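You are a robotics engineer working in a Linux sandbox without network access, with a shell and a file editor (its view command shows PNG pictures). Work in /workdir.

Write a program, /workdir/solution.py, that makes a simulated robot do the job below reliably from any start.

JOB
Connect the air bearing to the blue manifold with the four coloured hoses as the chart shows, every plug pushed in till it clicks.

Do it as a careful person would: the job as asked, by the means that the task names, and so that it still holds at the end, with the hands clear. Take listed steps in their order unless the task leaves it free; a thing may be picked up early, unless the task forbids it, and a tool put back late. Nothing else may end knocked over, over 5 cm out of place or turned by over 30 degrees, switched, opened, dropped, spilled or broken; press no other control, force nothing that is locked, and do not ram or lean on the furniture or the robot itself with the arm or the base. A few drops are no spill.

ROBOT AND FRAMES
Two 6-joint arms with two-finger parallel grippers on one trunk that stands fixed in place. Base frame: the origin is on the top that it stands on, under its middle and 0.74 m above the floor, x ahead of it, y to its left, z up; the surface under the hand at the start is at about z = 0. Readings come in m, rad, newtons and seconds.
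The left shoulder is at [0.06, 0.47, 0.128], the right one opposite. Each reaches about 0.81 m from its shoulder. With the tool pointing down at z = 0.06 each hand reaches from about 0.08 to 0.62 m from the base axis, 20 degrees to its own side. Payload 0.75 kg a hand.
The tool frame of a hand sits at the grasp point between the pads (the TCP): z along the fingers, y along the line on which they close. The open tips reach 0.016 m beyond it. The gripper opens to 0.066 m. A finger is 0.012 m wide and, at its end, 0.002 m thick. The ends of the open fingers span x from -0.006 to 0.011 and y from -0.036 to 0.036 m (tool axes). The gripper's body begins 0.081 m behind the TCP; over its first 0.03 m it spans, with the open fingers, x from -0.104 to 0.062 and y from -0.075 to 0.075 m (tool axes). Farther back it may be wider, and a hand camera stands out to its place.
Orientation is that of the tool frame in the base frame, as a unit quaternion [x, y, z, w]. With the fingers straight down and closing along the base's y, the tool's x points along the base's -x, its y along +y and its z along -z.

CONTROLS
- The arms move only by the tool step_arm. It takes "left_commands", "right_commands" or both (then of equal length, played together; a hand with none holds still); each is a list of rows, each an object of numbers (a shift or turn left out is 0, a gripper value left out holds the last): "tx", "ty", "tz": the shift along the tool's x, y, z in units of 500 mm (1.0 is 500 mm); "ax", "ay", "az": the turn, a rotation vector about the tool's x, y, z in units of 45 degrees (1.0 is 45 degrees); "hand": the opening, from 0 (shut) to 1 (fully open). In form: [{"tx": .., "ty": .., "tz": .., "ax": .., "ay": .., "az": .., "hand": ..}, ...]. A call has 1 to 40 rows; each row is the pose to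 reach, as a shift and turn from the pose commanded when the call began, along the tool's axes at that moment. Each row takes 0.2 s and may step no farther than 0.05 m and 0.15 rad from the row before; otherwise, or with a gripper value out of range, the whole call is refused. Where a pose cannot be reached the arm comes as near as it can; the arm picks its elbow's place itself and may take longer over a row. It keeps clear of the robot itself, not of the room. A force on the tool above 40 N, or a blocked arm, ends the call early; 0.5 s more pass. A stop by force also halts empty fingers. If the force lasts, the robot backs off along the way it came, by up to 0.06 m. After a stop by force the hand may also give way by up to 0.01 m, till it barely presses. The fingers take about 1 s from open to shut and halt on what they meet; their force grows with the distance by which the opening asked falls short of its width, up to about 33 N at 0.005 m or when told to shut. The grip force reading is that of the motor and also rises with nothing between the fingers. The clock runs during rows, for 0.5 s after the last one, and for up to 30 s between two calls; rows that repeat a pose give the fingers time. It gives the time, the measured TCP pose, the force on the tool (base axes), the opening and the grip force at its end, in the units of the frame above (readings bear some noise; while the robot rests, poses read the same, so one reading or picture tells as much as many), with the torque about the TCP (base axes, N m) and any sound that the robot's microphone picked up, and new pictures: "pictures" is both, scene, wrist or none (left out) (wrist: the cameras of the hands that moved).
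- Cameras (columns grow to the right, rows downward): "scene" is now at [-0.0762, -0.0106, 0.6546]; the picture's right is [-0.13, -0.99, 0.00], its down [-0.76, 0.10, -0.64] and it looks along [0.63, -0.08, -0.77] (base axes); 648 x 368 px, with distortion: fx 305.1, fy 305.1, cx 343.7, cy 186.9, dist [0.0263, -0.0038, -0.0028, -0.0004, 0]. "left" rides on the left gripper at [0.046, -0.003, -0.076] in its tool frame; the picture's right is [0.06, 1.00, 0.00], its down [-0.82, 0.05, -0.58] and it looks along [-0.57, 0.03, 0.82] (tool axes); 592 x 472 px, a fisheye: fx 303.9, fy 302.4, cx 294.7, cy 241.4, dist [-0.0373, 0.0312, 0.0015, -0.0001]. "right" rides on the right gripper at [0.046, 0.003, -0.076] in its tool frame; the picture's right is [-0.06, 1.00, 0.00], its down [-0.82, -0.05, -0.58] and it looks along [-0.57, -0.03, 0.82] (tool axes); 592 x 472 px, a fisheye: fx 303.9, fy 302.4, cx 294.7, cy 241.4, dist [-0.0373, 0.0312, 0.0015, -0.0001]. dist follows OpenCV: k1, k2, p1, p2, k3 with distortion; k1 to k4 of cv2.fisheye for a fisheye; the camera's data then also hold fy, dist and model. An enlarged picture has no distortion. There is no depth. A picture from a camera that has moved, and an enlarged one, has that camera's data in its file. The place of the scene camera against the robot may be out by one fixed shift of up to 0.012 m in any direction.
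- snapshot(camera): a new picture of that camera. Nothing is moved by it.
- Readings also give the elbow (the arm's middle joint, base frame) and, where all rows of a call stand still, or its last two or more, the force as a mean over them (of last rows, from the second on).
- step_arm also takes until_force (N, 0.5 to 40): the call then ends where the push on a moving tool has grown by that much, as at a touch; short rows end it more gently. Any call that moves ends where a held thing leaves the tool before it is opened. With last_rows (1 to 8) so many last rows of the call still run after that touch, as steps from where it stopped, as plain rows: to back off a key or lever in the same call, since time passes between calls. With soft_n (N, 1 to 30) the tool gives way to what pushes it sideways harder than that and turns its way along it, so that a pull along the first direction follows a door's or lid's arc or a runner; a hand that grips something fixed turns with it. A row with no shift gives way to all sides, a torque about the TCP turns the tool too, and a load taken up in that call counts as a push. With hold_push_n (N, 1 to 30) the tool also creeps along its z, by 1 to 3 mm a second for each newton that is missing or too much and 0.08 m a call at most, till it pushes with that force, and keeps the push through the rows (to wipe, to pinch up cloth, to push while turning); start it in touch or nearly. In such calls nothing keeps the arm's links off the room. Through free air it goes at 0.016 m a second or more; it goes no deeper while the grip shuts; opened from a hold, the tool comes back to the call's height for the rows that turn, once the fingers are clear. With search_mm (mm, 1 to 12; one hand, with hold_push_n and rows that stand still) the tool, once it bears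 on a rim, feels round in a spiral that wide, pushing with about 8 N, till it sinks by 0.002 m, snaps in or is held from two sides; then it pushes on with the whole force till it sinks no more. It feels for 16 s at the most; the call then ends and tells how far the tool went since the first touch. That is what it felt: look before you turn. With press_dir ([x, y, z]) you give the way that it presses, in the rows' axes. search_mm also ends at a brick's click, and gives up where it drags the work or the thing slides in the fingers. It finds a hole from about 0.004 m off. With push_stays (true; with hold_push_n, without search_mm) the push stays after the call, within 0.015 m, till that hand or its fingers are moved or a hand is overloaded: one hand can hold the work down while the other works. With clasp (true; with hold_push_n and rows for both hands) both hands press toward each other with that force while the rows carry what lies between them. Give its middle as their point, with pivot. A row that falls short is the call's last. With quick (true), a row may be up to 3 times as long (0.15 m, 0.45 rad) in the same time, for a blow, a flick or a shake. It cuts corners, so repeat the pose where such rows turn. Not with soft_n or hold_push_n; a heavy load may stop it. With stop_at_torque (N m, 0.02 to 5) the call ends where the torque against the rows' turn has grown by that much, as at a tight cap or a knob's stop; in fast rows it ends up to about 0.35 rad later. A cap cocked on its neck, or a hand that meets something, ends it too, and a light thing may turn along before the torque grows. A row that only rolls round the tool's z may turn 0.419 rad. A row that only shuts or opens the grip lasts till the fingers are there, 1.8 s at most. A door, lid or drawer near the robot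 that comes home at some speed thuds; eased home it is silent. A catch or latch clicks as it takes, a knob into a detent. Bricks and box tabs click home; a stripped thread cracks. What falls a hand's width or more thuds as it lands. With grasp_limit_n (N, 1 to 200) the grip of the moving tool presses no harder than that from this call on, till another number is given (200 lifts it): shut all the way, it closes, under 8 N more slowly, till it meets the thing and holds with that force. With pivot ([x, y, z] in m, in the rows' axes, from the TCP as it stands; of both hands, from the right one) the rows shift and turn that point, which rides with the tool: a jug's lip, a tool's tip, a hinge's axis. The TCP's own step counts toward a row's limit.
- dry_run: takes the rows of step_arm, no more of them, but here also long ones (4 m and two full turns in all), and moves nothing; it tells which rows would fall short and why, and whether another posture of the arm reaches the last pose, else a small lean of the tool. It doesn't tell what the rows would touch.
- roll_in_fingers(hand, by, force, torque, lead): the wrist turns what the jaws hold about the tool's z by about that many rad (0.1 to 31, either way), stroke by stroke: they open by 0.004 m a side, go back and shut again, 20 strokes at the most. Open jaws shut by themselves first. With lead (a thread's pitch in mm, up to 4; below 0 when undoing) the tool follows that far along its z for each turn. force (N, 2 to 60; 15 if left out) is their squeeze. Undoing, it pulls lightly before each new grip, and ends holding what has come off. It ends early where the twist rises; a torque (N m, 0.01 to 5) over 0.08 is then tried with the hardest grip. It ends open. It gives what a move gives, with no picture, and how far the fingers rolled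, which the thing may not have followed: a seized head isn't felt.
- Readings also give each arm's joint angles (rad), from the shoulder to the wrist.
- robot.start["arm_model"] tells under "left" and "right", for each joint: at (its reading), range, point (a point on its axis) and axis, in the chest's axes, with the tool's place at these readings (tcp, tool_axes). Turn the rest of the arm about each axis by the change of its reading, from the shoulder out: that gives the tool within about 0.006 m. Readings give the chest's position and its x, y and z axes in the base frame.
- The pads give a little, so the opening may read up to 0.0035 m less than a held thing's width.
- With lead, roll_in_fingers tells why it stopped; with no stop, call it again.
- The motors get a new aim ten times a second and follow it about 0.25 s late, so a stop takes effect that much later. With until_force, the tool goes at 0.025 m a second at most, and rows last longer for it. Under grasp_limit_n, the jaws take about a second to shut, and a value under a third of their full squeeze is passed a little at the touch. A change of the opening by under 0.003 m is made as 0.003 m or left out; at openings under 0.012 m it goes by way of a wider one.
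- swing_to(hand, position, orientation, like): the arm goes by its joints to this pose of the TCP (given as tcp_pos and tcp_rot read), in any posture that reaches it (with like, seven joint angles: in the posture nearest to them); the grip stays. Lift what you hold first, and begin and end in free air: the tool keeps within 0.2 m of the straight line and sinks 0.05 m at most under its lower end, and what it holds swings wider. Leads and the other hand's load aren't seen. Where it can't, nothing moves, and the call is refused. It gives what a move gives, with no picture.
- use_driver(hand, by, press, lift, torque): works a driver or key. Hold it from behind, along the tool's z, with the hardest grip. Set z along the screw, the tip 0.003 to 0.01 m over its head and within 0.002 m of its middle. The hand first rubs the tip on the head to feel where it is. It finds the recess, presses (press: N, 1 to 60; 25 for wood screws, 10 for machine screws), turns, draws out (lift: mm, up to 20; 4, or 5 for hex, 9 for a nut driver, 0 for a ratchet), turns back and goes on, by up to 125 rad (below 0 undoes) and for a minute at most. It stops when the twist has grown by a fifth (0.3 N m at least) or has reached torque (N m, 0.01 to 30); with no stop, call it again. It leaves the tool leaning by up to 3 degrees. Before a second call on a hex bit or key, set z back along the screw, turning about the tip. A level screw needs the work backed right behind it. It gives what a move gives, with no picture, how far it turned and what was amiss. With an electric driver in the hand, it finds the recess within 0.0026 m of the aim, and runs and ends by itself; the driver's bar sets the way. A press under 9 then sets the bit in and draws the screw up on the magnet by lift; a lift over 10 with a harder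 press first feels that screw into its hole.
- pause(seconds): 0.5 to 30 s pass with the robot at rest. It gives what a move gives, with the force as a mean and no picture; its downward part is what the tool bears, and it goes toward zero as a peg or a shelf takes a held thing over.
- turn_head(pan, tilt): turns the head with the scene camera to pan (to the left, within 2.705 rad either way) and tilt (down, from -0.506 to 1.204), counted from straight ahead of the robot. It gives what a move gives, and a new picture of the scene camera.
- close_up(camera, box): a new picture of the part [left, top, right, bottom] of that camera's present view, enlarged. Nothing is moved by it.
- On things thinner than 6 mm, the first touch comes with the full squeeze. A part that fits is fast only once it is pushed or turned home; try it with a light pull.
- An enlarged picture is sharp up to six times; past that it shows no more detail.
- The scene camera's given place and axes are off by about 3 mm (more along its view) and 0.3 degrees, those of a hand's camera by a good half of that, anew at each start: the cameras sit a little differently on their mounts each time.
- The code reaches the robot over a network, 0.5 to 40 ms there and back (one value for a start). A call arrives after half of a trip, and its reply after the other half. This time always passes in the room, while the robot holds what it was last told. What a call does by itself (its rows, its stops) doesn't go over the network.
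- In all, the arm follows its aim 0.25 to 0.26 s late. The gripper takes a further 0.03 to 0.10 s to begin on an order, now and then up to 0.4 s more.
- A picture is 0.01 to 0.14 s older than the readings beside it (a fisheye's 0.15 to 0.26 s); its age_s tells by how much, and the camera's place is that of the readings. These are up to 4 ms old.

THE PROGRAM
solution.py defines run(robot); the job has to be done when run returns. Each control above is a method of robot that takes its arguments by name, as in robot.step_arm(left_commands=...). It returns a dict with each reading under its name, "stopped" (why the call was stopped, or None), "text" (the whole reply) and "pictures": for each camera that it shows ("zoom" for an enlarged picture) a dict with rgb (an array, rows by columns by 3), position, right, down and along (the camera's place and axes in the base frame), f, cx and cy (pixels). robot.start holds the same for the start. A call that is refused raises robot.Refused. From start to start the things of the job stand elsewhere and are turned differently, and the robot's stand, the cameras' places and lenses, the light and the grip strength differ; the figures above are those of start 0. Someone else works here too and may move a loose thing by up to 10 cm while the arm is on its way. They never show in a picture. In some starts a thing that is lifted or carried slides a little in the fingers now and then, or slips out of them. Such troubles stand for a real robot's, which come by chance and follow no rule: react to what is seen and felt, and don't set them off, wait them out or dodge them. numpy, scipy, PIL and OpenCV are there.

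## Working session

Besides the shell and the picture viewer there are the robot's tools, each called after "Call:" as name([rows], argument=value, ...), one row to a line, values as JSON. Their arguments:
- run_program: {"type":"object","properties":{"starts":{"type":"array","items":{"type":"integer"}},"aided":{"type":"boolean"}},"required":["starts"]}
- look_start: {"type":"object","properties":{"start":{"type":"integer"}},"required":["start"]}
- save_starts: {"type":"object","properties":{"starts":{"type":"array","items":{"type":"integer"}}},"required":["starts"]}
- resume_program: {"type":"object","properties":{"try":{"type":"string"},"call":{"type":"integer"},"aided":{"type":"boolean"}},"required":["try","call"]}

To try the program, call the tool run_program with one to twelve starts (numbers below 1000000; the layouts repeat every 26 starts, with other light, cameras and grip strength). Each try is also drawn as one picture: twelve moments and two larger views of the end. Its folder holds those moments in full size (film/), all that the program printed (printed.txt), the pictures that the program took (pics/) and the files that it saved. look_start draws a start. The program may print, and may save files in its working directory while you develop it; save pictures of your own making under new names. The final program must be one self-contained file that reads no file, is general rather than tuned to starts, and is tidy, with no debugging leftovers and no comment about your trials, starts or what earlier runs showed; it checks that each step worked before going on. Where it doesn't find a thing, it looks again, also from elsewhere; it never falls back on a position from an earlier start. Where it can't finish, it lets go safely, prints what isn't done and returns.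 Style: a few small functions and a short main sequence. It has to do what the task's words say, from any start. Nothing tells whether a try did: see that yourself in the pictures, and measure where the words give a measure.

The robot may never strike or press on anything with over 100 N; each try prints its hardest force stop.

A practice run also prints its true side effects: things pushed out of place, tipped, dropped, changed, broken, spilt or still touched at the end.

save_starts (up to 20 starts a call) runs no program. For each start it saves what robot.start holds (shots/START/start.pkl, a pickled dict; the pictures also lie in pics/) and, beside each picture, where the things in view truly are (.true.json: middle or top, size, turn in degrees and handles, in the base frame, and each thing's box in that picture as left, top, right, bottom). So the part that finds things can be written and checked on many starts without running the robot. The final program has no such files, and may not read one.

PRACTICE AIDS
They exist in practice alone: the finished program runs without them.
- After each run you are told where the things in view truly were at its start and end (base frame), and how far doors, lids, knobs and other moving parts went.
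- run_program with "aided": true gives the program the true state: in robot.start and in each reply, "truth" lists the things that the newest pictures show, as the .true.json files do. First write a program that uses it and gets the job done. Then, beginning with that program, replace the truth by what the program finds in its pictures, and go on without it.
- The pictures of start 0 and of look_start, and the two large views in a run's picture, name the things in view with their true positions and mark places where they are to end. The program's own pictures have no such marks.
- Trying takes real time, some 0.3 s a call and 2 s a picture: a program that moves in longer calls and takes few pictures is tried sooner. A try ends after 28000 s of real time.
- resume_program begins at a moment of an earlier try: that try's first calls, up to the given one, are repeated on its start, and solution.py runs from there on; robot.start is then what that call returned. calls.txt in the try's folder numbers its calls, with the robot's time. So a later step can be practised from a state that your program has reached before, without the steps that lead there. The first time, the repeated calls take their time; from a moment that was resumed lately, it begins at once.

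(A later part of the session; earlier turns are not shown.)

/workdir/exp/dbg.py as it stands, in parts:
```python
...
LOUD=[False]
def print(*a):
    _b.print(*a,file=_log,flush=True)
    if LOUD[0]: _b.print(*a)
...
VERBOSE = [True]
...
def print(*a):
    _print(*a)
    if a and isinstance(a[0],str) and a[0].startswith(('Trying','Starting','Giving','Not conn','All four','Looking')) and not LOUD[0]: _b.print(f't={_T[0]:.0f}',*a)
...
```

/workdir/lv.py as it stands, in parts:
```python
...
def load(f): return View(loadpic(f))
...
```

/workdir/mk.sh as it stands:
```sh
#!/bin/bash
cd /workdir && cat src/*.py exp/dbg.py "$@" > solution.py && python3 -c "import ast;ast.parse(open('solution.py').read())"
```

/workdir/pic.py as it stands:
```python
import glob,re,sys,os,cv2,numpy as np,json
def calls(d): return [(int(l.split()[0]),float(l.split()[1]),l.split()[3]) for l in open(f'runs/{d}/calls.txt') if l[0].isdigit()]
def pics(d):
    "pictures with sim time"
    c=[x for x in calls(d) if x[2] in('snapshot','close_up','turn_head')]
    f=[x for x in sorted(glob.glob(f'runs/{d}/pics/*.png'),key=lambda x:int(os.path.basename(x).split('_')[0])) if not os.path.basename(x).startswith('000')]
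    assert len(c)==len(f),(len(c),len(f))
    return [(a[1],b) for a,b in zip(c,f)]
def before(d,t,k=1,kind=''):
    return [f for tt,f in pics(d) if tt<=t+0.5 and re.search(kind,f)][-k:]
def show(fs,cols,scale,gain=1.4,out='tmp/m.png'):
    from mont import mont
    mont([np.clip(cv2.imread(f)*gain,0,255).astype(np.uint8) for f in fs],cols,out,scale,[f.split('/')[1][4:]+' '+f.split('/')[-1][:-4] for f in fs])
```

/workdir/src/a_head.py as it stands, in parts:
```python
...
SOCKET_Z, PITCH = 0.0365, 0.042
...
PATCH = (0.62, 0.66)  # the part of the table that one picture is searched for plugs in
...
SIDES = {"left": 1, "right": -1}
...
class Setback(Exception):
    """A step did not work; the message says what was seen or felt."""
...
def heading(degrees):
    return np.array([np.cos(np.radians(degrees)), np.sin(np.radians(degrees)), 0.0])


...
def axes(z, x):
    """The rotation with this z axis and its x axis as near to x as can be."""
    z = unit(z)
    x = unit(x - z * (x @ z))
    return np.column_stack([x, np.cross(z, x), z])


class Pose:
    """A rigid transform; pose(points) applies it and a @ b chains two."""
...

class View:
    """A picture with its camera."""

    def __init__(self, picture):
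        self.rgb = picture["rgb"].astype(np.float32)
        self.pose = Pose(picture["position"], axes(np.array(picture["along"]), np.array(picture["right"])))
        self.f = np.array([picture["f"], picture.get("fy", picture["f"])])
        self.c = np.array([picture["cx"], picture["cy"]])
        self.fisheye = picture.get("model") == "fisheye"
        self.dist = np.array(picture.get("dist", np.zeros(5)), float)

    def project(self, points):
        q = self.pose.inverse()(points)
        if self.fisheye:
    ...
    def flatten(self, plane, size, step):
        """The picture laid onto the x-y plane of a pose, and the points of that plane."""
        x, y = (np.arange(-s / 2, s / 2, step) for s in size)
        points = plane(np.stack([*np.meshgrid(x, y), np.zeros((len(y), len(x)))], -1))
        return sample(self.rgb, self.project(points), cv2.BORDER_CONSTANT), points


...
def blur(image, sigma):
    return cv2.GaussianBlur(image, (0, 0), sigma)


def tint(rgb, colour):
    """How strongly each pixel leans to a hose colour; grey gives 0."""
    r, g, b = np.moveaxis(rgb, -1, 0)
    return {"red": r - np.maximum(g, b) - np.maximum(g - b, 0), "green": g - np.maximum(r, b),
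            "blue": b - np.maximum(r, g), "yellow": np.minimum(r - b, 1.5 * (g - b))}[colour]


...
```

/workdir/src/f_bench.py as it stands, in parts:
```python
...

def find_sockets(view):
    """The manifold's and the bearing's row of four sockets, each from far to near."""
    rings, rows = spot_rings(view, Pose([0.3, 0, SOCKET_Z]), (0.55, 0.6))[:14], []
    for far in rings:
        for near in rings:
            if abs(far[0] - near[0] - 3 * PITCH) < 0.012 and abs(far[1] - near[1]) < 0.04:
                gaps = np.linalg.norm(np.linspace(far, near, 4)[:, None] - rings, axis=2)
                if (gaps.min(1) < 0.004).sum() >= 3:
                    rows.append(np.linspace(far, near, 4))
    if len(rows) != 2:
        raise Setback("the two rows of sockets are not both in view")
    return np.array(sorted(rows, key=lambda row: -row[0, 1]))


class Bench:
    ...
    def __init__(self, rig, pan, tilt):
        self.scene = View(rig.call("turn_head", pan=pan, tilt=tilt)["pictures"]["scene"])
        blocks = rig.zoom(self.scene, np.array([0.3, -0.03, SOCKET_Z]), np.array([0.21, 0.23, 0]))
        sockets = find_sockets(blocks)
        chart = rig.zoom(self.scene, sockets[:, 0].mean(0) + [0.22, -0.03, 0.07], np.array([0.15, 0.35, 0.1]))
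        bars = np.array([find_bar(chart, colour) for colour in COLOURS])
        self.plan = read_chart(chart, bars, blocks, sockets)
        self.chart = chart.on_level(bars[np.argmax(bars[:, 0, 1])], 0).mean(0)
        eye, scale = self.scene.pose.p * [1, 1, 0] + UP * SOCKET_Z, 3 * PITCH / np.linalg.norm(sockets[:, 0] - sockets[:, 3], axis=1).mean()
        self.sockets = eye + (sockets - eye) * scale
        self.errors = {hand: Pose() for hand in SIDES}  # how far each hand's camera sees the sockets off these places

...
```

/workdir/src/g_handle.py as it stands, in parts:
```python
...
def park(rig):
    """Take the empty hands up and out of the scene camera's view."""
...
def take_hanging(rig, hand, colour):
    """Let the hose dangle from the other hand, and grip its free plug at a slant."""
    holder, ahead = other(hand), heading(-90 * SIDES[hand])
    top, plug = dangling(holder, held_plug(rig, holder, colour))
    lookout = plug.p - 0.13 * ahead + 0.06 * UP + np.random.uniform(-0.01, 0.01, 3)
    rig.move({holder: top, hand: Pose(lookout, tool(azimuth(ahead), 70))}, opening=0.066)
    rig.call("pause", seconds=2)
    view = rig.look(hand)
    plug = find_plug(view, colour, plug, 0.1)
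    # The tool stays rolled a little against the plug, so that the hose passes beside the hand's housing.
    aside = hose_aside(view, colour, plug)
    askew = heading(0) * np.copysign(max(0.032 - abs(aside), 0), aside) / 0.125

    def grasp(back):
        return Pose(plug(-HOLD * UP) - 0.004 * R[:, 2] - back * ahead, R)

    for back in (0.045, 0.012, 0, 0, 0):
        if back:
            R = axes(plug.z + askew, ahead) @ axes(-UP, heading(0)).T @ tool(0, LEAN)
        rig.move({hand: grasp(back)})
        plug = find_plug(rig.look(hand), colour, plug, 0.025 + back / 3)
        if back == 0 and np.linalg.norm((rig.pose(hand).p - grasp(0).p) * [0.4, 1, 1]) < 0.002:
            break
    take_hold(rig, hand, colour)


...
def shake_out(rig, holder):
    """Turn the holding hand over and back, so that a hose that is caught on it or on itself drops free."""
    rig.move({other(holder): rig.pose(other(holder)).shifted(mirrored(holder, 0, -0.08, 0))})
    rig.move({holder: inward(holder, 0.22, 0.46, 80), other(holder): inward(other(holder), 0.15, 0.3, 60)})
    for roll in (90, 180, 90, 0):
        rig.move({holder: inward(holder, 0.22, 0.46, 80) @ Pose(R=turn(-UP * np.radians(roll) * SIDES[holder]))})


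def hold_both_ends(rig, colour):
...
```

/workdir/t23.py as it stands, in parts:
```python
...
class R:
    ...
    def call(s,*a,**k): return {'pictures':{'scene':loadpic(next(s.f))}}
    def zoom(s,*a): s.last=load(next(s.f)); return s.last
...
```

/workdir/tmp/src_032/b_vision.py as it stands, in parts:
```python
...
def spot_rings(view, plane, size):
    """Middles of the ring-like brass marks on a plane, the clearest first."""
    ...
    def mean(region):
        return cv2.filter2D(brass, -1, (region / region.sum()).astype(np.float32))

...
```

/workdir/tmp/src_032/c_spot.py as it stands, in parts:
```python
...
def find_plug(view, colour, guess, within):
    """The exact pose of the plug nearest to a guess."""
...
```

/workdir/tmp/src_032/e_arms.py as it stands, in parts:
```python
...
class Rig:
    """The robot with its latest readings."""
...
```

```bash
cd /workdir && grep -n "snap\|heard" runs/035_start38/log.txt | cut -c1-120; awk '$2>112 && $2<118' runs/035_start38/calls.txt | cut -c1-100; grep -n -A12 "^t=113\.\|^t=114\." runs/035_start38/log.txt | cut -c1-190 | head -24; grep -h "heard" runs/03[125]_start*/log.txt | sed 's/.*>> //' | cut -c1-60 | sort | uniq -c | sort -rn | head; python3 plog.py 035_start38 | cut -c1-700 | sed -n 17,24p
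```

```text
502:   >> step_arm ['heard: pop']
569:   >> step_arm ['heard: snap']
616:   >> step_arm ['heard: snap']
915:   >> step_arm ['heard: snap']
946:   >> step_arm ['heard: snap']
1240:   >> step_arm ['heard: snap']
1279:   >> step_arm ['heard: snap']
1522:   >> step_arm ['heard: snap']
1569:   >> step_arm ['heard: snap']
129 113.1 s step_arm
130 113.1 s close_up
131 114.3 s step_arm
132 114.4 s close_up
133 114.5 s snapshot
134 116.1 s step_arm
135 116.1 s close_up
136 116.2 s snapshot
137 117.9 s step_arm
138 117.9 s close_up
235:t=113.1 l [0.249 0.036 0.06 ] err [ 0.3 -1.3  1.4] 0.5° F [4.2, -5.7, 12.5] op 0.0143 q [ 1.48  0.46 -1.87]
236-    press left step 4 lead 17 F [ 4.2 -5.7 12.5]
237-pic 56 left
238-    look left off [  0.1  -0.5 -12.3] tilt [0.1 0.3] q [0.68 0.39] E [ 0.5  0.4 -0. ] lean 49 p [ 6.4 -0.3  6.1]
239:t=114.3 l [0.249 0.036 0.058] err [ 0.2 -0.5  2. ] 0.3° F [1.0, 1.4, 20.5] op 0.0143 q [ 1.51  0.46 -1.9 ]
240-    press left step 4 lead 19 F [ 1.   1.4 20.5]
241-pic 57 left
242-pic 58 left
243-    locate left [-4. -4. -0.]
244-    look left off [  0.2   0.1 -16.8] tilt [0.  0.4] q [0.58 0.06] E [ 0.   0.4 -0. ] lean 49 p [ 6.2 -0.6  5.8]
245-t=116.1 l [0.249 0.036 0.058] err [ 0.3 -1.6  3.9] 1.0° F [-1.7, 3.0, 24.5] op 0.0143 q [ 1.57  0.46 -1.97]
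246-    press left step 4 lead 23 F [-1.7  3.  24.5]
247-pic 59 left
248-pic 60 left
249-    locate left [-4. -4. -0.]
250-    look left off [  0.1   0.1 -16.9] tilt [-0.3  0.9] q [0.53 0.2 ] E [ 0.   0.4 -0.1] lean 51 p [ 6.  -0.5  6.1]
251-t=117.9 l [0.249 0.036 0.058] err [ 0.8 -1.9  4. ] 0.8° F [-2.9, 2.2, 26.0] op 0.0143 q [ 1.66  0.46 -2.06]
    221 step_arm ['heard: snap']
      2 step_arm ['heard: pop']
      1 step_arm ['heard: thud, thud', 'stopped in row 7 (right hand
      1 step_arm ['heard: thud', 'stopped in row 8 (right hand): the
 l t=185.7 E(0,0,-0): (0,1,-17|-0,2|5,2) F-4 LOCl[-4,-4,-1] (0,2,-16|-0,3|6,1) F-10 LOCl[-4,-4,-0] (-1,12,-14|-2,14|5,2) F-16 (-1,10,-15|-1,9|5,2) F-19 (-2,11,-14|-1,7|4,2) F-14 (0,0,-15|2,-2|7,3) F-17 (0,0,-14|1,-1|6,4) F-21 (-0,1,-14|-0,1|7,4) F-18 (-0,-0,-14|-1,-2|7,4)
t=197.0 p132  >> step_arm ['heard: pop'] F-8
 l t=198.3 E(0,0,-0): (5,-8,8|-0,-4|6,6) (-5,7,11|-0,3|6,6) (2,-1,9|0,3|6,7) (2,-0,5|0,0|6,7) (2,2,2|-0,0|6,6) (-1,0,2|-0,0|6,6) (-0,-2,-2|-0,-2|7,4) (-0,-2,-3|-0,-2|8,5) F-0 (-0,-1,-3|-0,-1|8,5) F2 (-0,-1,-5|-0,-0|8,5) F7 (0,-1,-5|0,-0|7,5) F4 (0,-2,-5|0,0|7,4) F11 (0,-1,-6|0,1|7,5) F7 (0,-1,-9|0,0|8,5) (0,-1,-9|0,0|6,4) F12 (0,-2,-11|0,-1|7,5) F14 (0,-2,-11|-0,-1|7,6) F16 (0,-2,-12|0,-0|6,4) SNAP F13 LOCl[-4,-4,0] (0,-1,-16|0,3|7,2) F2 LOCl[-4,-5,-0] (0,-0,-16|-0,3|6,2)
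 r t=223.1 E(-2,-0,5): (0,2,-10|-0,2|6,5) F6 (0,2,-10|-0,2|6,5) F8 (0,2,-11|-0,1|6,4) F15 (0,2,-11|-1,-0|7,5) F18 (0,2,-11|-1,0|6,6) F18 (0,2,-10|-1,-1|6,6) F20 (-0,1,-10|-1,-1|7,6) F22 (0,2,-11|-1,-0|7,4) F25 (-0,2,-12|-1,1|7,4) SNAP F23 (-0,-1,-17|0,-3|6,2) F2 LOCr[-10,0,-4] (-1,-5,-16|-1,-8|4,2)
===== yellow t=243.2
 held: r[L88 a1 r0 z8 NO] l[L49 a6 r-2 z5 NO] r[L88 a1 r0 z8 NO] l[L49 a6 r-1 z4 NO] l[L49 a6 r-1 z4 NO] r[L45 a8 r-4 z6] r[L46 a9 r-4 z7] l[L45 a6 r3 z5 NO] r[L45 a8 r-4 z6] r[L46 a8 r-3 z7] l[L46 a8 r3 z7] r[L45 a8 r-3 z6] LOCl[-4,-3,-1] LOCr[-10,-5,-4]
 l t=344.5 E(1,0,-0): (0,3,14|-1,-0|6,7) (0,-1,8|-0,-0|6,8) (2,-2,7|0,0|6,8) (-1,-1,3|0,-0|7,6) (-0,1,-0|0,1|7,5) (0,-0,-3|0,-1|6,6) F6 (-0,-0,-5|-0,-1|7,6) F8 (0,-0,-5|-0,-0|6,4) F6 (-0,0,-9|0,2|6,6)
 r t=357.1 E(-1,-1,5): (-4,-5,11|-1,-1|6,8) (2,0,5|0,-0|6,8) (2,2,5|0,-0|5,8) (0,-0,2|-0,-1|5,7) (-0,0,-0|0,-1|6,8) (-0,2,-3|0,1|6,7) F6 (0,1,-4|0,1|7,7) F9 (0,1,-6|-0,0|6,6) F5 (0,1,-8|-0,0|5,6)
```

Call:
save_starts(starts=[1020,1021,1022,1023,1024,1025,1026,1027,1028,1029,1030,1031,1032,1033,1034,1035,1036,1037,1038,1039])

```text
shots/1020: start.pkl, pics/000_scene.true.json, pics/000_right.true.json, pics/000_left.true.json
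shots/1021: start.pkl, pics/000_scene.true.json, pics/000_right.true.json, pics/000_left.true.json
shots/1022: start.pkl, pics/000_scene.true.json, pics/000_right.true.json, pics/000_left.true.json
shots/1023: start.pkl, pics/000_scene.true.json, pics/000_right.true.json, pics/000_left.true.json
shots/1024: start.pkl, pics/000_scene.true.json, pics/000_right.true.json, pics/000_left.true.json
shots/1025: start.pkl, pics/000_scene.true.json, pics/000_right.true.json, pics/000_left.true.json
shots/1026: start.pkl, pics/000_scene.true.json, pics/000_right.true.json, pics/000_left.true.json
shots/1027: start.pkl, pics/000_scene.true.json, pics/000_right.true.json, pics/000_left.true.json
shots/1028: start.pkl, pics/000_scene.true.json, pics/000_right.true.json, pics/000_left.true.json
shots/1029: start.pkl, pics/000_scene.true.json, pics/000_right.true.json, pics/000_left.true.json
shots/1030: start.pkl, pics/000_scene.true.json, pics/000_right.true.json, pics/000_left.true.json
shots/1031: start.pkl, pics/000_scene.true.json, pics/000_right.true.json, pics/000_left.true.json
shots/1032: start.pkl, pics/000_scene.true.json, pics/000_right.true.json, pics/000_left.true.json
shots/1033: start.pkl, pics/000_scene.true.json, pics/000_right.true.json, pics/000_left.true.json
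shots/1034: start.pkl, pics/000_scene.true.json, pics/000_right.true.json, pics/000_left.true.json
shots/1035: start.pkl, pics/000_scene.true.json, pics/000_right.true.json, pics/000_left.true.json
shots/1036: start.pkl, pics/000_scene.true.json, pics/000_right.true.json, pics/000_left.true.json
shots/1037: start.pkl, pics/000_scene.true.json, pics/000_right.true.json, pics/000_left.true.json
shots/1038: start.pkl, pics/000_scene.true.json, pics/000_right.true.json, pics/000_left.true.json
shots/1039: start.pkl, pics/000_scene.true.json, pics/000_right.true.json, pics/000_left.true.json
```

Call:
save_starts(starts=[1040,1041,1042,1043,1044,1045,1046,1047,1048,1049,1050,1051,1052,1053,1054,1055,1056,1057,1058,1059])

```text
shots/1040: start.pkl, pics/000_scene.true.json, pics/000_right.true.json, pics/000_left.true.json
shots/1041: start.pkl, pics/000_scene.true.json, pics/000_right.true.json, pics/000_left.true.json
shots/1042: start.pkl, pics/000_scene.true.json, pics/000_right.true.json, pics/000_left.true.json
shots/1043: start.pkl, pics/000_scene.true.json, pics/000_right.true.json, pics/000_left.true.json
shots/1044: start.pkl, pics/000_scene.true.json, pics/000_right.true.json, pics/000_left.true.json
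shots/1045: start.pkl, pics/000_scene.true.json, pics/000_right.true.json, pics/000_left.true.json
shots/1046: start.pkl, pics/000_scene.true.json, pics/000_right.true.json, pics/000_left.true.json
shots/1047: start.pkl, pics/000_scene.true.json, pics/000_right.true.json, pics/000_left.true.json
shots/1048: start.pkl, pics/000_scene.true.json, pics/000_right.true.json, pics/000_left.true.json
shots/1049: start.pkl, pics/000_scene.true.json, pics/000_right.true.json, pics/000_left.true.json
shots/1050: start.pkl, pics/000_scene.true.json, pics/000_right.true.json, pics/000_left.true.json
shots/1051: start.pkl, pics/000_scene.true.json, pics/000_right.true.json, pics/000_left.true.json
shots/1052: start.pkl, pics/000_scene.true.json, pics/000_right.true.json, pics/000_left.true.json
shots/1053: start.pkl, pics/000_scene.true.json, pics/000_right.true.json, pics/000_left.true.json
shots/1054: start.pkl, pics/000_scene.true.json, pics/000_right.true.json, pics/000_left.true.json
shots/1055: start.pkl, pics/000_scene.true.json, pics/000_right.true.json, pics/000_left.true.json
shots/1056: start.pkl, pics/000_scene.true.json, pics/000_right.true.json, pics/000_left.true.json
shots/1057: start.pkl, pics/000_scene.true.json, pics/000_right.true.json, pics/000_left.true.json
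shots/1058: start.pkl, pics/000_scene.true.json, pics/000_right.true.json, pics/000_left.true.json
shots/1059: start.pkl, pics/000_scene.true.json, pics/000_right.true.json, pics/000_left.true.json
```

```bash
cd /workdir && for r in 031 032 035; do for d in runs/${r}_start*; do python3 plog.py ${d#runs/}; done; done > tmp/all.txt; python3 - <<'E'
import re,collections,glob,cv2,numpy as np
pre=collections.Counter(); post=collections.Counter()
for l in open('/workdir/tmp/all.txt'):
    if 'SNAP' in l and 'pop' not in l:
        a,b=l.split('SNAP')[:2]; D=lambda s:[int(x) for x in re.findall(r'\(-?\d+,-?\d+,(-?\d+)\|',s)]
        pre[min(D(a))]+=1
        if D(b): post[D(b)[0]]+=1
print('deepest before click',sorted(pre.items())); print('first after',sorted(post.items()))
rows=[]
for d in glob.glob('/workdir/shots/*')+glob.glob('/workdir/runs/035_*')+glob.glob('/workdir/runs/032_start[34]4'):
    r=[]
    for cam in('scene','left','right'):
        f=glob.glob(f'{d}/pics/000_{cam}.png')
        if not f: break
        im=cv2.GaussianBlur(cv2.imread(f[0])[:,:,::-1].astype(np.float32),(0,0),2); lum=im.mean(2); m=lum>np.percentile(lum,60)
        raw=cv2.imread(f[0]).astype(np.float32).mean(2); noise=np.median(np.abs(raw-cv2.blur(raw,(3,3)))[m])
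        c=np.median(im[m]/lum[m,None],0); r+=[np.median(lum[m]),(c[0]-c[2])*100,(c[1]-(c[0]+c[2])/2)*100,noise]
    if len(r)==12: rows.append((d.split('/')[-1],r))
A=np.array([r for _,r in rows]); np.set_printoptions(precision=1,suppress=True,linewidth=200)
print(len(A)); print(np.percentile(A,[0,5,50,95,100],axis=0))
for n,r in rows:
    if n in('035_start27','035_start26','035_start38'): print(n,np.array(r))
for k,nm in enumerate(['lum','r-b','g','noise']*3):
    o=np.argsort(A[:,k]); print(k//4,nm,[rows[i][0] for i in o[:3]],[rows[i][0] for i in o[-3:]])
E
```

```text
deepest before click [(-15, 1), (-14, 7), (-13, 5), (-12, 187), (-11, 18), (-10, 3)]
first after [(-20, 2), (-18, 3), (-17, 20), (-16, 177), (-15, 14), (-14, 3), (-13, 1), (-12, 1)]
100
[[ 95.3 -13.6   1.6   0.3  96.7 -13.9   1.7   0.3 100.2 -17.7   2.    0.4]
 [114.6  -8.6   3.    0.4 107.   -9.1   3.    0.4 106.3  -9.4   2.7   0.4]
 [130.2   0.8   5.2   0.7 129.4   1.5   4.8   0.7 120.7   1.1   4.8   0.8]
 [151.5  12.    7.1   1.2 156.4  10.6   6.8   1.3 145.3  13.2   7.2   1.3]
 [193.5  14.9   8.3   1.3 186.3  16.2  10.5   1.4 186.8  16.1   8.    1.3]]
035_start26 [121.5  -4.1   5.3   0.8 128.9   1.4   6.6   0.4 111.2  -0.6   5.8   0.4]
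035_start27 [139.   -9.5   3.5   0.6 134.3  -5.9   4.6   0.5 127.   -6.3   4.7   0.9]
035_start38 [164.2   1.6   5.2   0.6 148.5  -2.3   6.7   1.  129.9  -2.    6.1   0.7]
0 lum ['1', '20', '1010'] ['035_start38', '1055', '1006']
0 r-b ['1051', '1022', '035_start60'] ['035_start35', '1030', '1054']
0 g ['1011', '035_start43', '035_start32'] ['1036', '1033', '6']
0 noise ['1024', '1040', '032_start34'] ['1021', '035_start32', '1014']
1 lum ['035_start29', '1037', '16'] ['1020', '1031', '1030']
1 r-b ['1036', '1012', '1052'] ['1029', '1058', '4']
1 g ['1039', '9', '035_start28'] ['3', '1015', '1036']
1 noise ['24', '5', '12'] ['23', '1032', '25']
2 lum ['1013', '1037', '1001'] ['1019', '1030', '1054']
2 r-b ['1012', '1022', '1011'] ['7', '1025', '1029']
2 g ['10', '14', '1011'] ['1013', '1058', '1033']
2 noise ['1012', '035_start26', '1023'] ['1003', '035_start35', '4']
```

```bash
cd /workdir && python3 - <<'E'
def sub(f,a,b):
    s=open(f).read(); assert s.count(a)==1,(f,a,s.count(a)); open(f,'w').write(s.replace(a,b))
sub('src/a_head.py','''class View:
    """A picture with its camera."""

    def __init__(self, picture):
        self.rgb = picture["rgb"].astype(np.float32)
''','''def white_balanced(rgb):
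    """The picture without the colour cast of its grey parts."""
    pixels = np.r_[rgb[::5, ::5].reshape(-1, 3), [[128, 128, 128]]]
    grey = pixels[(pixels.min(1) > 0.72 * pixels.max(1)) & (pixels.min(1) > 40) & (pixels.max(1) < 250)]
    return (rgb / np.median(grey / grey.mean(1, keepdims=True), axis=0)).astype(np.float32)


class View:
    """A picture with its camera."""

    def __init__(self, picture):
        self.rgb = white_balanced(picture["rgb"])
''')
sub('src/f_bench.py','''def find_sockets(view):
    """The manifold's and the bearing's row of four sockets, each from far to near."""
    rings, rows = spot_rings(view, Pose([0.3, 0, SOCKET_Z]), (0.55, 0.6))[:14], []
''','''def find_manifold(view):
    """The middle of the long blue block."""
    flat, points = view.flatten(Pose([0.32, 0, SOCKET_Z]), (0.6, 0.8), 0.002)
    blue = cv2.blur((tint(flat, "blue") > 0.2 * flat.max(2) + 3).astype(np.float32), (90, 24))
    if blue.max() < 0.35:
        raise Setback("the manifold is not in view")
    return points[blue > 0.93 * blue.max()].mean(0)


def find_sockets(view, middle):
    """The manifold's and the bearing's row of four sockets, each from far to near."""
    rings, rows = spot_rings(view, Pose(middle), (0.26, 0.3))[:14], []
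''')
sub('src/f_bench.py','''        blocks = rig.zoom(self.scene, np.array([0.3, -0.03, SOCKET_Z]), np.array([0.21, 0.23, 0]))
        sockets = find_sockets(blocks)
''','''        middle = find_manifold(self.scene) - 0.085 * heading(90)
        blocks = rig.zoom(self.scene, middle, np.array([0.105, 0.14, 0]))
        sockets = find_sockets(blocks, middle)
''')
E
cat > t27.py <<'E'
from lv import *
from pic import pics
for d in sorted(glob.glob('runs/035_*')+glob.glob('runs/032_*')):
    P=pics(d[5:]); s=load(P[0][1]); z=load(P[1][1]); m=find_manifold(s)
    try: S=find_sockets(z,m-0.085*heading(90)); print(d[5:],np.round((m-S[0].mean(0))*1000), len(spot_rings(z,Pose(m-0.085*heading(90)),(0.26,0.3))))
    except Setback as e: print(d[5:],e)
E
python3 t27.py | paste - - -; python3 plog.py 035_start26 blue | cut -c1-300 | head -12; grep -n "find_plug\|Trying\|hose_aside\|shake_out" runs/035_start26/log.txt | awk -F: '$1>0' | sed -n '/Trying/,$p' | head -3 | cut -c1-150
```

```text
032_start10 [-1.  6.  0.] 8	032_start11 [-5. 10.  0.] 8	032_start12 [-0. 10.  0.] 8
032_start17 [-1. 10.  0.] 8	032_start23 [-2.  9.  0.] 8	032_start24 [-1. 12.  0.] 8
032_start34 [-1.  9.  0.] 8	032_start44 the two rows of sockets are not both in view	032_start5 [-0.  8.  0.] 8
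032_start9 [-3.  9.  0.] 8	035_start26 the two rows of sockets are not both in view	035_start27 the two rows of sockets are not both in view
035_start28 [-7. 11.  0.] 8	035_start29 [-1.  8.  0.] 8	035_start30 [-14.   6.   0.] 8
035_start32 [-8.  7.  0.] 8	035_start35 [-11.   8.   0.] 8	035_start38 [-1.  9.  0.] 8
035_start43 [-1. 10.  0.] 8	035_start50 [ 0. 12.  0.] 8	035_start60 [-2. 10.  0.] 8
035_start70 [-5.  8.  0.] 8		

===== blue t=264.9
 held: l[L87 a-1 r-0 z6 NO]
t=309.6 p164 Trying again: the fingers missed the blue plug.
t=328.7 p164  shake_out left
 held: l[L89 a-1 r-0 z6 NO]
t=334.9 p167 Trying again: the blue plug is not where it was expected.
t=351.5 p167  shake_out left
 held: l[L90 a-1 r-0 z6 NO]
t=353.5 p169 Trying again: the blue plug is not where it was expected.
t=372.4 p169  shake_out left
 held: l[L90 a-0 r-1 z6 NO]
654:Trying again: the fingers missed the blue plug.
662:    shake_out left
671:    find_plug [0.274 0.028 0.248] [-0.056  0.168 -0.984] moved [24.  8. -4.]
```

```bash
cd /workdir && sed -n '625,700p' runs/035_start26/log.txt | grep -v "fit_plug\|^t=" | cut -c1-140 | head -40; python3 -c "
from pic import *
b=pics('035_start26')
show([b[i][1] for i in (159,160,162,164,166,167,169,171)],4,0.6)"
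```

```text
    held_plug left p [-1.1  1.2  6.5] z [ 0.999 -0.005  0.05 ] lean 87 above -0.7 ok False
pic 159 right
    find_plug [0.299 0.022 0.258] [-0.015  0.292 -0.956] moved [49.  2.  8.]
    hose_aside 11
pic 160 right
    find_plug [0.302 0.013 0.253] [-0.005  0.302 -0.953] moved [ 3. -9. -5.]
pic 161 right
    find_plug [0.302 0.016 0.25 ] [ 0.009  0.235 -0.972] moved [-0.  3. -3.]
pic 162 right
    find_plug [0.297 0.03  0.247] [ 0.01   0.214 -0.977] moved [-5. 14. -3.]
pic 163 right
    find_plug [0.292 0.053 0.246] [ 0.018  0.204 -0.979] moved [-6. 23. -1.]
pic 164 right
    find_plug [0.289 0.08  0.249] [ 0.035  0.182 -0.983] moved [-2. 28.  3.]
    grip right 0.0 22.8
    grip right 0.03 0.1
Trying again: the fingers missed the blue plug.
    shake_out left
pic 165 left
    held_plug left p [-1.2  1.1  6.5] z [ 1.    -0.008  0.013] lean 89 above -1.1 ok False
pic 166 right
    find_plug [0.274 0.028 0.248] [-0.056  0.168 -0.984] moved [24.  8. -4.]
    hose_aside 0
pic 167 right
Trying again: the blue plug is not where it was expected.
    shake_out left
pic 168 left
    held_plug left p [-0.7  0.9  6.1] z [ 1.    -0.006  0.001] lean 90 above -0.7 ok False
pic 169 right
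Trying again: the blue plug is not where it was expected.
    shake_out left
pic 170 left
```

View /workdir/tmp/m.png

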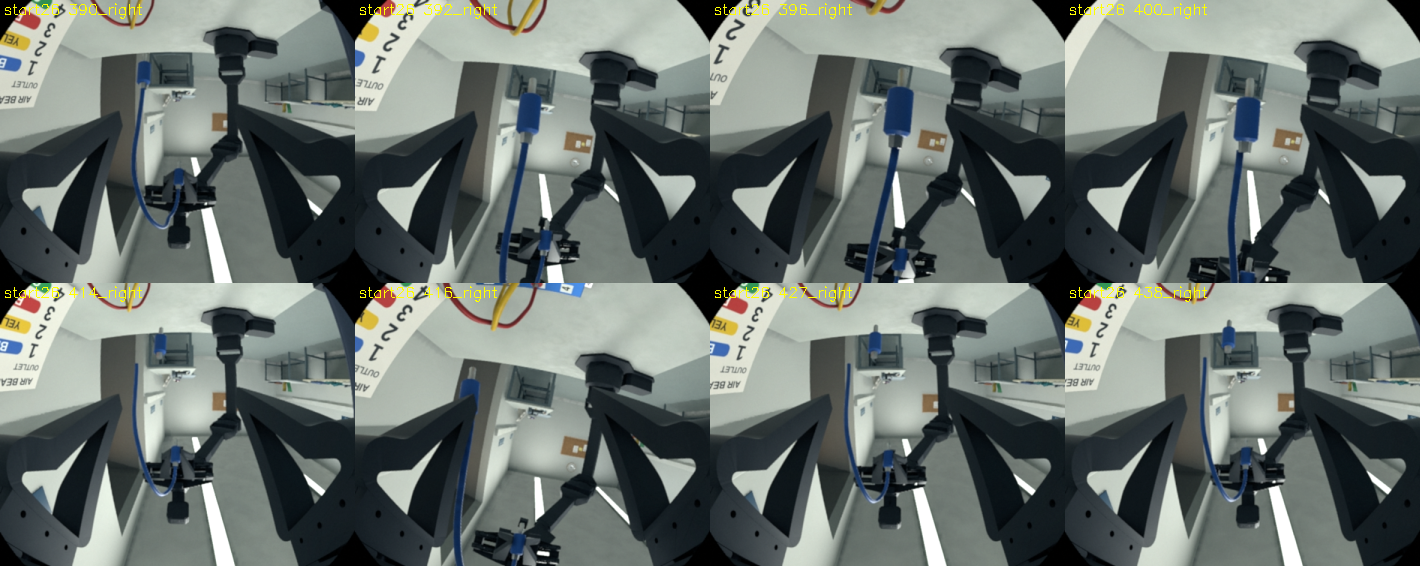

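```bash
cd /workdir && awk '$2>327 && $2<336' runs/035_start26/calls.txt | cut -c1-100; cat > exp/e41.py <<'E'
def run(robot):
    rig=Rig(robot); LOUD[0]=True; VERBOSE[0]=False
    plug=Pose([0.28,0.02,0.25],axes(np.array([0,0.2,-1]),heading(0)))
    def see():
        r=rig.call('snapshot',camera='right'); v=View(r['pictures']['right']); LOUD[0]=False
        try: p=find_plug(v,'blue',plug,0.1).p
        except Setback: p=None
        LOUD[0]=True; print(rig.state['time_s'],r['pictures']['right'].get('age_s'),p)
    see()
    for k in range(8):
        if k%2: rig.call('pause',seconds=0.5)
        else: rig.call('step_arm',right_commands=[{}])
        see()
E
./mk.sh exp/e41.py
```

```text
374 328.7 s step_arm
375 328.7 s close_up
376 330.7 s step_arm
377 333.2 s pause
378 333.3 s snapshot
379 334.9 s step_arm
380 335.0 s snapshot
```

Call:
resume_program(try="035_start26", call=377)

```text
start 26: the program ran to its end; ended at 342 s after 17 calls; force stops 0; side effects: ab blue a is still touched; picture: runs/039_start26/film.png
truly, at the start (base frame, m): blue test hose middle [0.381, 0.255, 0.006]; blue hose plug middle [0.427, 0.173, 0.008], turned 36.0 degrees; blue hose plug middle [0.459, 0.204, 0.008], turned 37.0 degrees; yellow test hose middle [0.245, -0.347, 0.004]; yellow hose plug middle [0.189, -0.268, 0.008], turned -167.0 degrees; yellow hose plug middle [0.251, -0.25, 0.008], turned 20.0 degrees; red test hose middle [0.312, 0.272, 0.006]; red hose plug middle [0.251, 0.196, 0.008], turned 161.0 degrees; red hose plug middle [0.317, 0.174, 0.008], turned 164.0 degrees; green test hose middle [0.389, -0.305, 0.004]; green hose plug middle [0.372, -0.209, 0.008], turned 161.0 degrees; green hose plug middle [0.436, -0.22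, 0.008], turned 163.0 degrees; hose chart middle [0.617, -0.01, 0.133], turned -88.0 degrees
truly, at the end (base frame, m): blue test hose middle [0.276, 0.002, 0.369]; blue hose plug middle [0.253, 0.085, 0.399], turned -99.0 degrees; blue hose plug middle [0.297, 0.023, 0.23], turned 179.0 degrees; yellow test hose middle [0.307, 0.023, 0.131]; yellow hose plug middle [0.257, -0.035, 0.046], turned 11.0 degrees; yellow hose plug middle [0.341, 0.085, 0.046], turned 22.0 degrees; red test hose middle [0.333, 0.021, 0.131]; red hose plug middle [0.383, -0.035, 0.046], turned 22.0 degrees; red hose plug middle [0.299, 0.085, 0.046], turned 13.0 degrees; green test hose middle [0.389, -0.305, 0.004]; green hose plug middle [0.372, -0.209, 0.008], turned 161.0 degrees; green hose plug middle [0.436, -0.22, 0.008], turned 163.0 degrees; hose chart middle [0.617, -0.01, 0.133], turned -88.0 degrees
pic 0 right
333.2 0.208 [0.274 0.036 0.247]
pic 1 right
334.2 0.212 [0.265 0.01  0.243]
pic 2 right
335.4 0.205 [0.314 0.03  0.251]
pic 3 right
336.4 0.199 [0.305 0.03  0.248]
pic 4 right
337.6 0.202 [0.301 0.026 0.248]
pic 5 right
338.5 0.186 [0.301 0.026 0.248]
pic 6 right
339.7 0.189 [0.301 0.024 0.248]
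pic 7 right
340.6 0.187 [0.301 0.025 0.248]
pic 8 right
341.9 0.203 [0.301 0.025 0.248]
```

```bash
cd /workdir && python3 - <<'E'
def sub(f,a,b):
    s=open(f).read(); assert s.count(a)==1,(f,a,s.count(a)); open(f,'w').write(s.replace(a,b))
sub('src/g_handle.py','rig.call("pause", seconds=2)','rig.call("pause", seconds=3)')
sub('src/g_handle.py','''np.radians(roll) * SIDES[holder]))})
''','''np.radians(roll) * SIDES[holder]))})
    rig.call("pause", seconds=5)
''')
E
cat > exp/e42.py <<'E'
def run(robot):
    rig=Rig(robot); park(rig)
    scene=View(rig.call("turn_head", pan=0, tilt=0.95)["pictures"]["scene"])
    middle = find_manifold(scene) - 0.085 * heading(90)
    rig.zoom(scene, middle, np.array([0.105, 0.14, 0]))
    rig.zoom(scene, middle + [0.063+0.22, 0.015-0.03, 0.07], np.array([0.15, 0.35, 0.1]))
    for side in (1,-1): rig.zoom(scene, np.array([0.29, 0.27 * side - 0.03, 0.008]), np.r_[PATCH, 0] / 2)
E
./mk.sh exp/e42.py; grep -B3 -A3 "(-1[45]" tmp/all.txt | head -0; python3 - <<'E'
import re
for l in open('/workdir/tmp/all.txt'):
    if 'SNAP' in l and 'pop' not in l:
        a,b=l.split('SNAP')[:2]; D=lambda s:[int(x) for x in re.findall(r'\(-?\d+,-?\d+,(-?\d+)\|',s)]
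        if min(D(a))<=-14 or (D(b) and D(b)[0]>=-14): print(re.sub(r' LOC\S+','',a)[-95:],'SNAP',re.sub(r' LOC\S+','',b)[:75].strip())
E
```

```text
0 (0,-0,-9|-0,-1|6,6) F13 (0,-0,-11|-0,-1|6,4) F16 (0,-0,-12|-0,-1|7,3) F17 (0,2,-14|-0,5|6,3)  SNAP F17 (0,1,-15|1,-1|6,4) F-2 (0,0,-14|0,-1|7,2)
,6) F19 (0,2,-11|0,1|7,4) F19 (0,2,-11|0,0|6,3) F24 (0,2,-11|-0,1|6,3) F19 (0,0,-14|-1,-1|6,3)  SNAP F26 (0,-0,-14|-0,-0|7,1) F-2 (0,-1,-14|-0,-2|6,1)
0|8,5) F8 (0,1,-10|0,0|8,4) F13 (0,1,-11|0,1|8,4) F13 (0,1,-12|-0,0|8,4) F16 (0,1,-12|0,0|8,4)  SNAP F10 (0,1,-13|0,0|7,1) F2 (-0,-1,-16|-0,-3|7,0)
,4) F15 (0,1,-12|1,-0|7,4) F18 (0,2,-11|0,1|7,4) F20 (0,2,-12|1,-0|6,4) F24 (0,1,-12|0,-1|7,4)  SNAP F21 (-0,1,-14|0,-0|6,3) F0 (-0,-1,-16|0,-2|6,2)
) F14 (0,-0,-11|-0,2|6,4) F15 (0,-0,-12|-0,2|6,4) F16 (0,-0,-12|0,0|6,3) F14 (0,0,-14|0,3|6,4)  SNAP F16 (0,7,-16|0,7|4,1) F1 (0,7,-16|0,9|5,2)
23 (0,1,-11|-1,-1|7,4) F24 (-0,1,-11|-1,-1|7,5) F24 (0,3,-14|-1,2|5,4) F24 (0,2,-15|-0,-1|5,4)  SNAP F27 (-0,-0,-20|-0,-1|5,2) F-4 (0,-2,-18|0,0|4,2)
 (0,-2,-12|-0,0|7,5) F28 (0,-1,-12|-1,1|7,5) F25 (0,-2,-13|-1,-0|6,3) F28 (0,-2,-14|-1,-1|6,4)  SNAP F21 (0,-1,-20|0,0|4,3) F8 F-0 (-0,2,-20|-0,4|5,3)
,4) F10 (-0,1,-11|0,1|6,4) F12 (-0,1,-11|0,0|6,3) F16 (-0,1,-12|0,0|6,5) F18 (0,1,-12|0,0|6,4)  SNAP F15 (0,1,-12|1,1|6,0) F19 (-0,-0,-16|-0,-0|6,0) F7 F-3 (-0,-0,-16|0,-0|6,2
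) F24 (-0,2,-12|-0,1|6,4) F29 (0,2,-12|-0,0|6,4) F24 (-0,1,-12|0,-1|6,3) F29 (0,2,-14|0,1|5,3)  SNAP F18 (-0,-0,-18|0,-0|6,2) F5 F-4 (0,-2,-17|1,-3|5,2)
) F6 (0,2,-9|0,3|6,4) F8 (-0,2,-10|0,2|6,4) F12 (-0,-0,-10|0,-2|7,6) F15 (-0,-1,-10|-1,-3|7,6)  SNAP F9 (-0,-0,-14|0,-0|7,3) F0 (0,2,-16|0,2|5,0)
,4) F28 (0,2,-14|0,0|5,4) F27 (0,2,-14|1,-1|5,4) F31 (0,2,-14|1,-0|5,3) F27 (0,2,-14|0,-1|5,2)  SNAP F26 (-0,0,-18|-0,-1|6,2) F4 (-0,-0,-17|-0,0|5,2)
(0,-3,-13|-1,-0|5,3) F28 (0,-2,-13|-2,-0|6,2) F26 (-0,-2,-13|-2,0|4,3) F28 (0,-0,-14|-1,3|5,4)  SNAP F21 (-0,1,-16|-0,4|6,2) F6 F-3 (0,3,-16|1,5|6,2)
```

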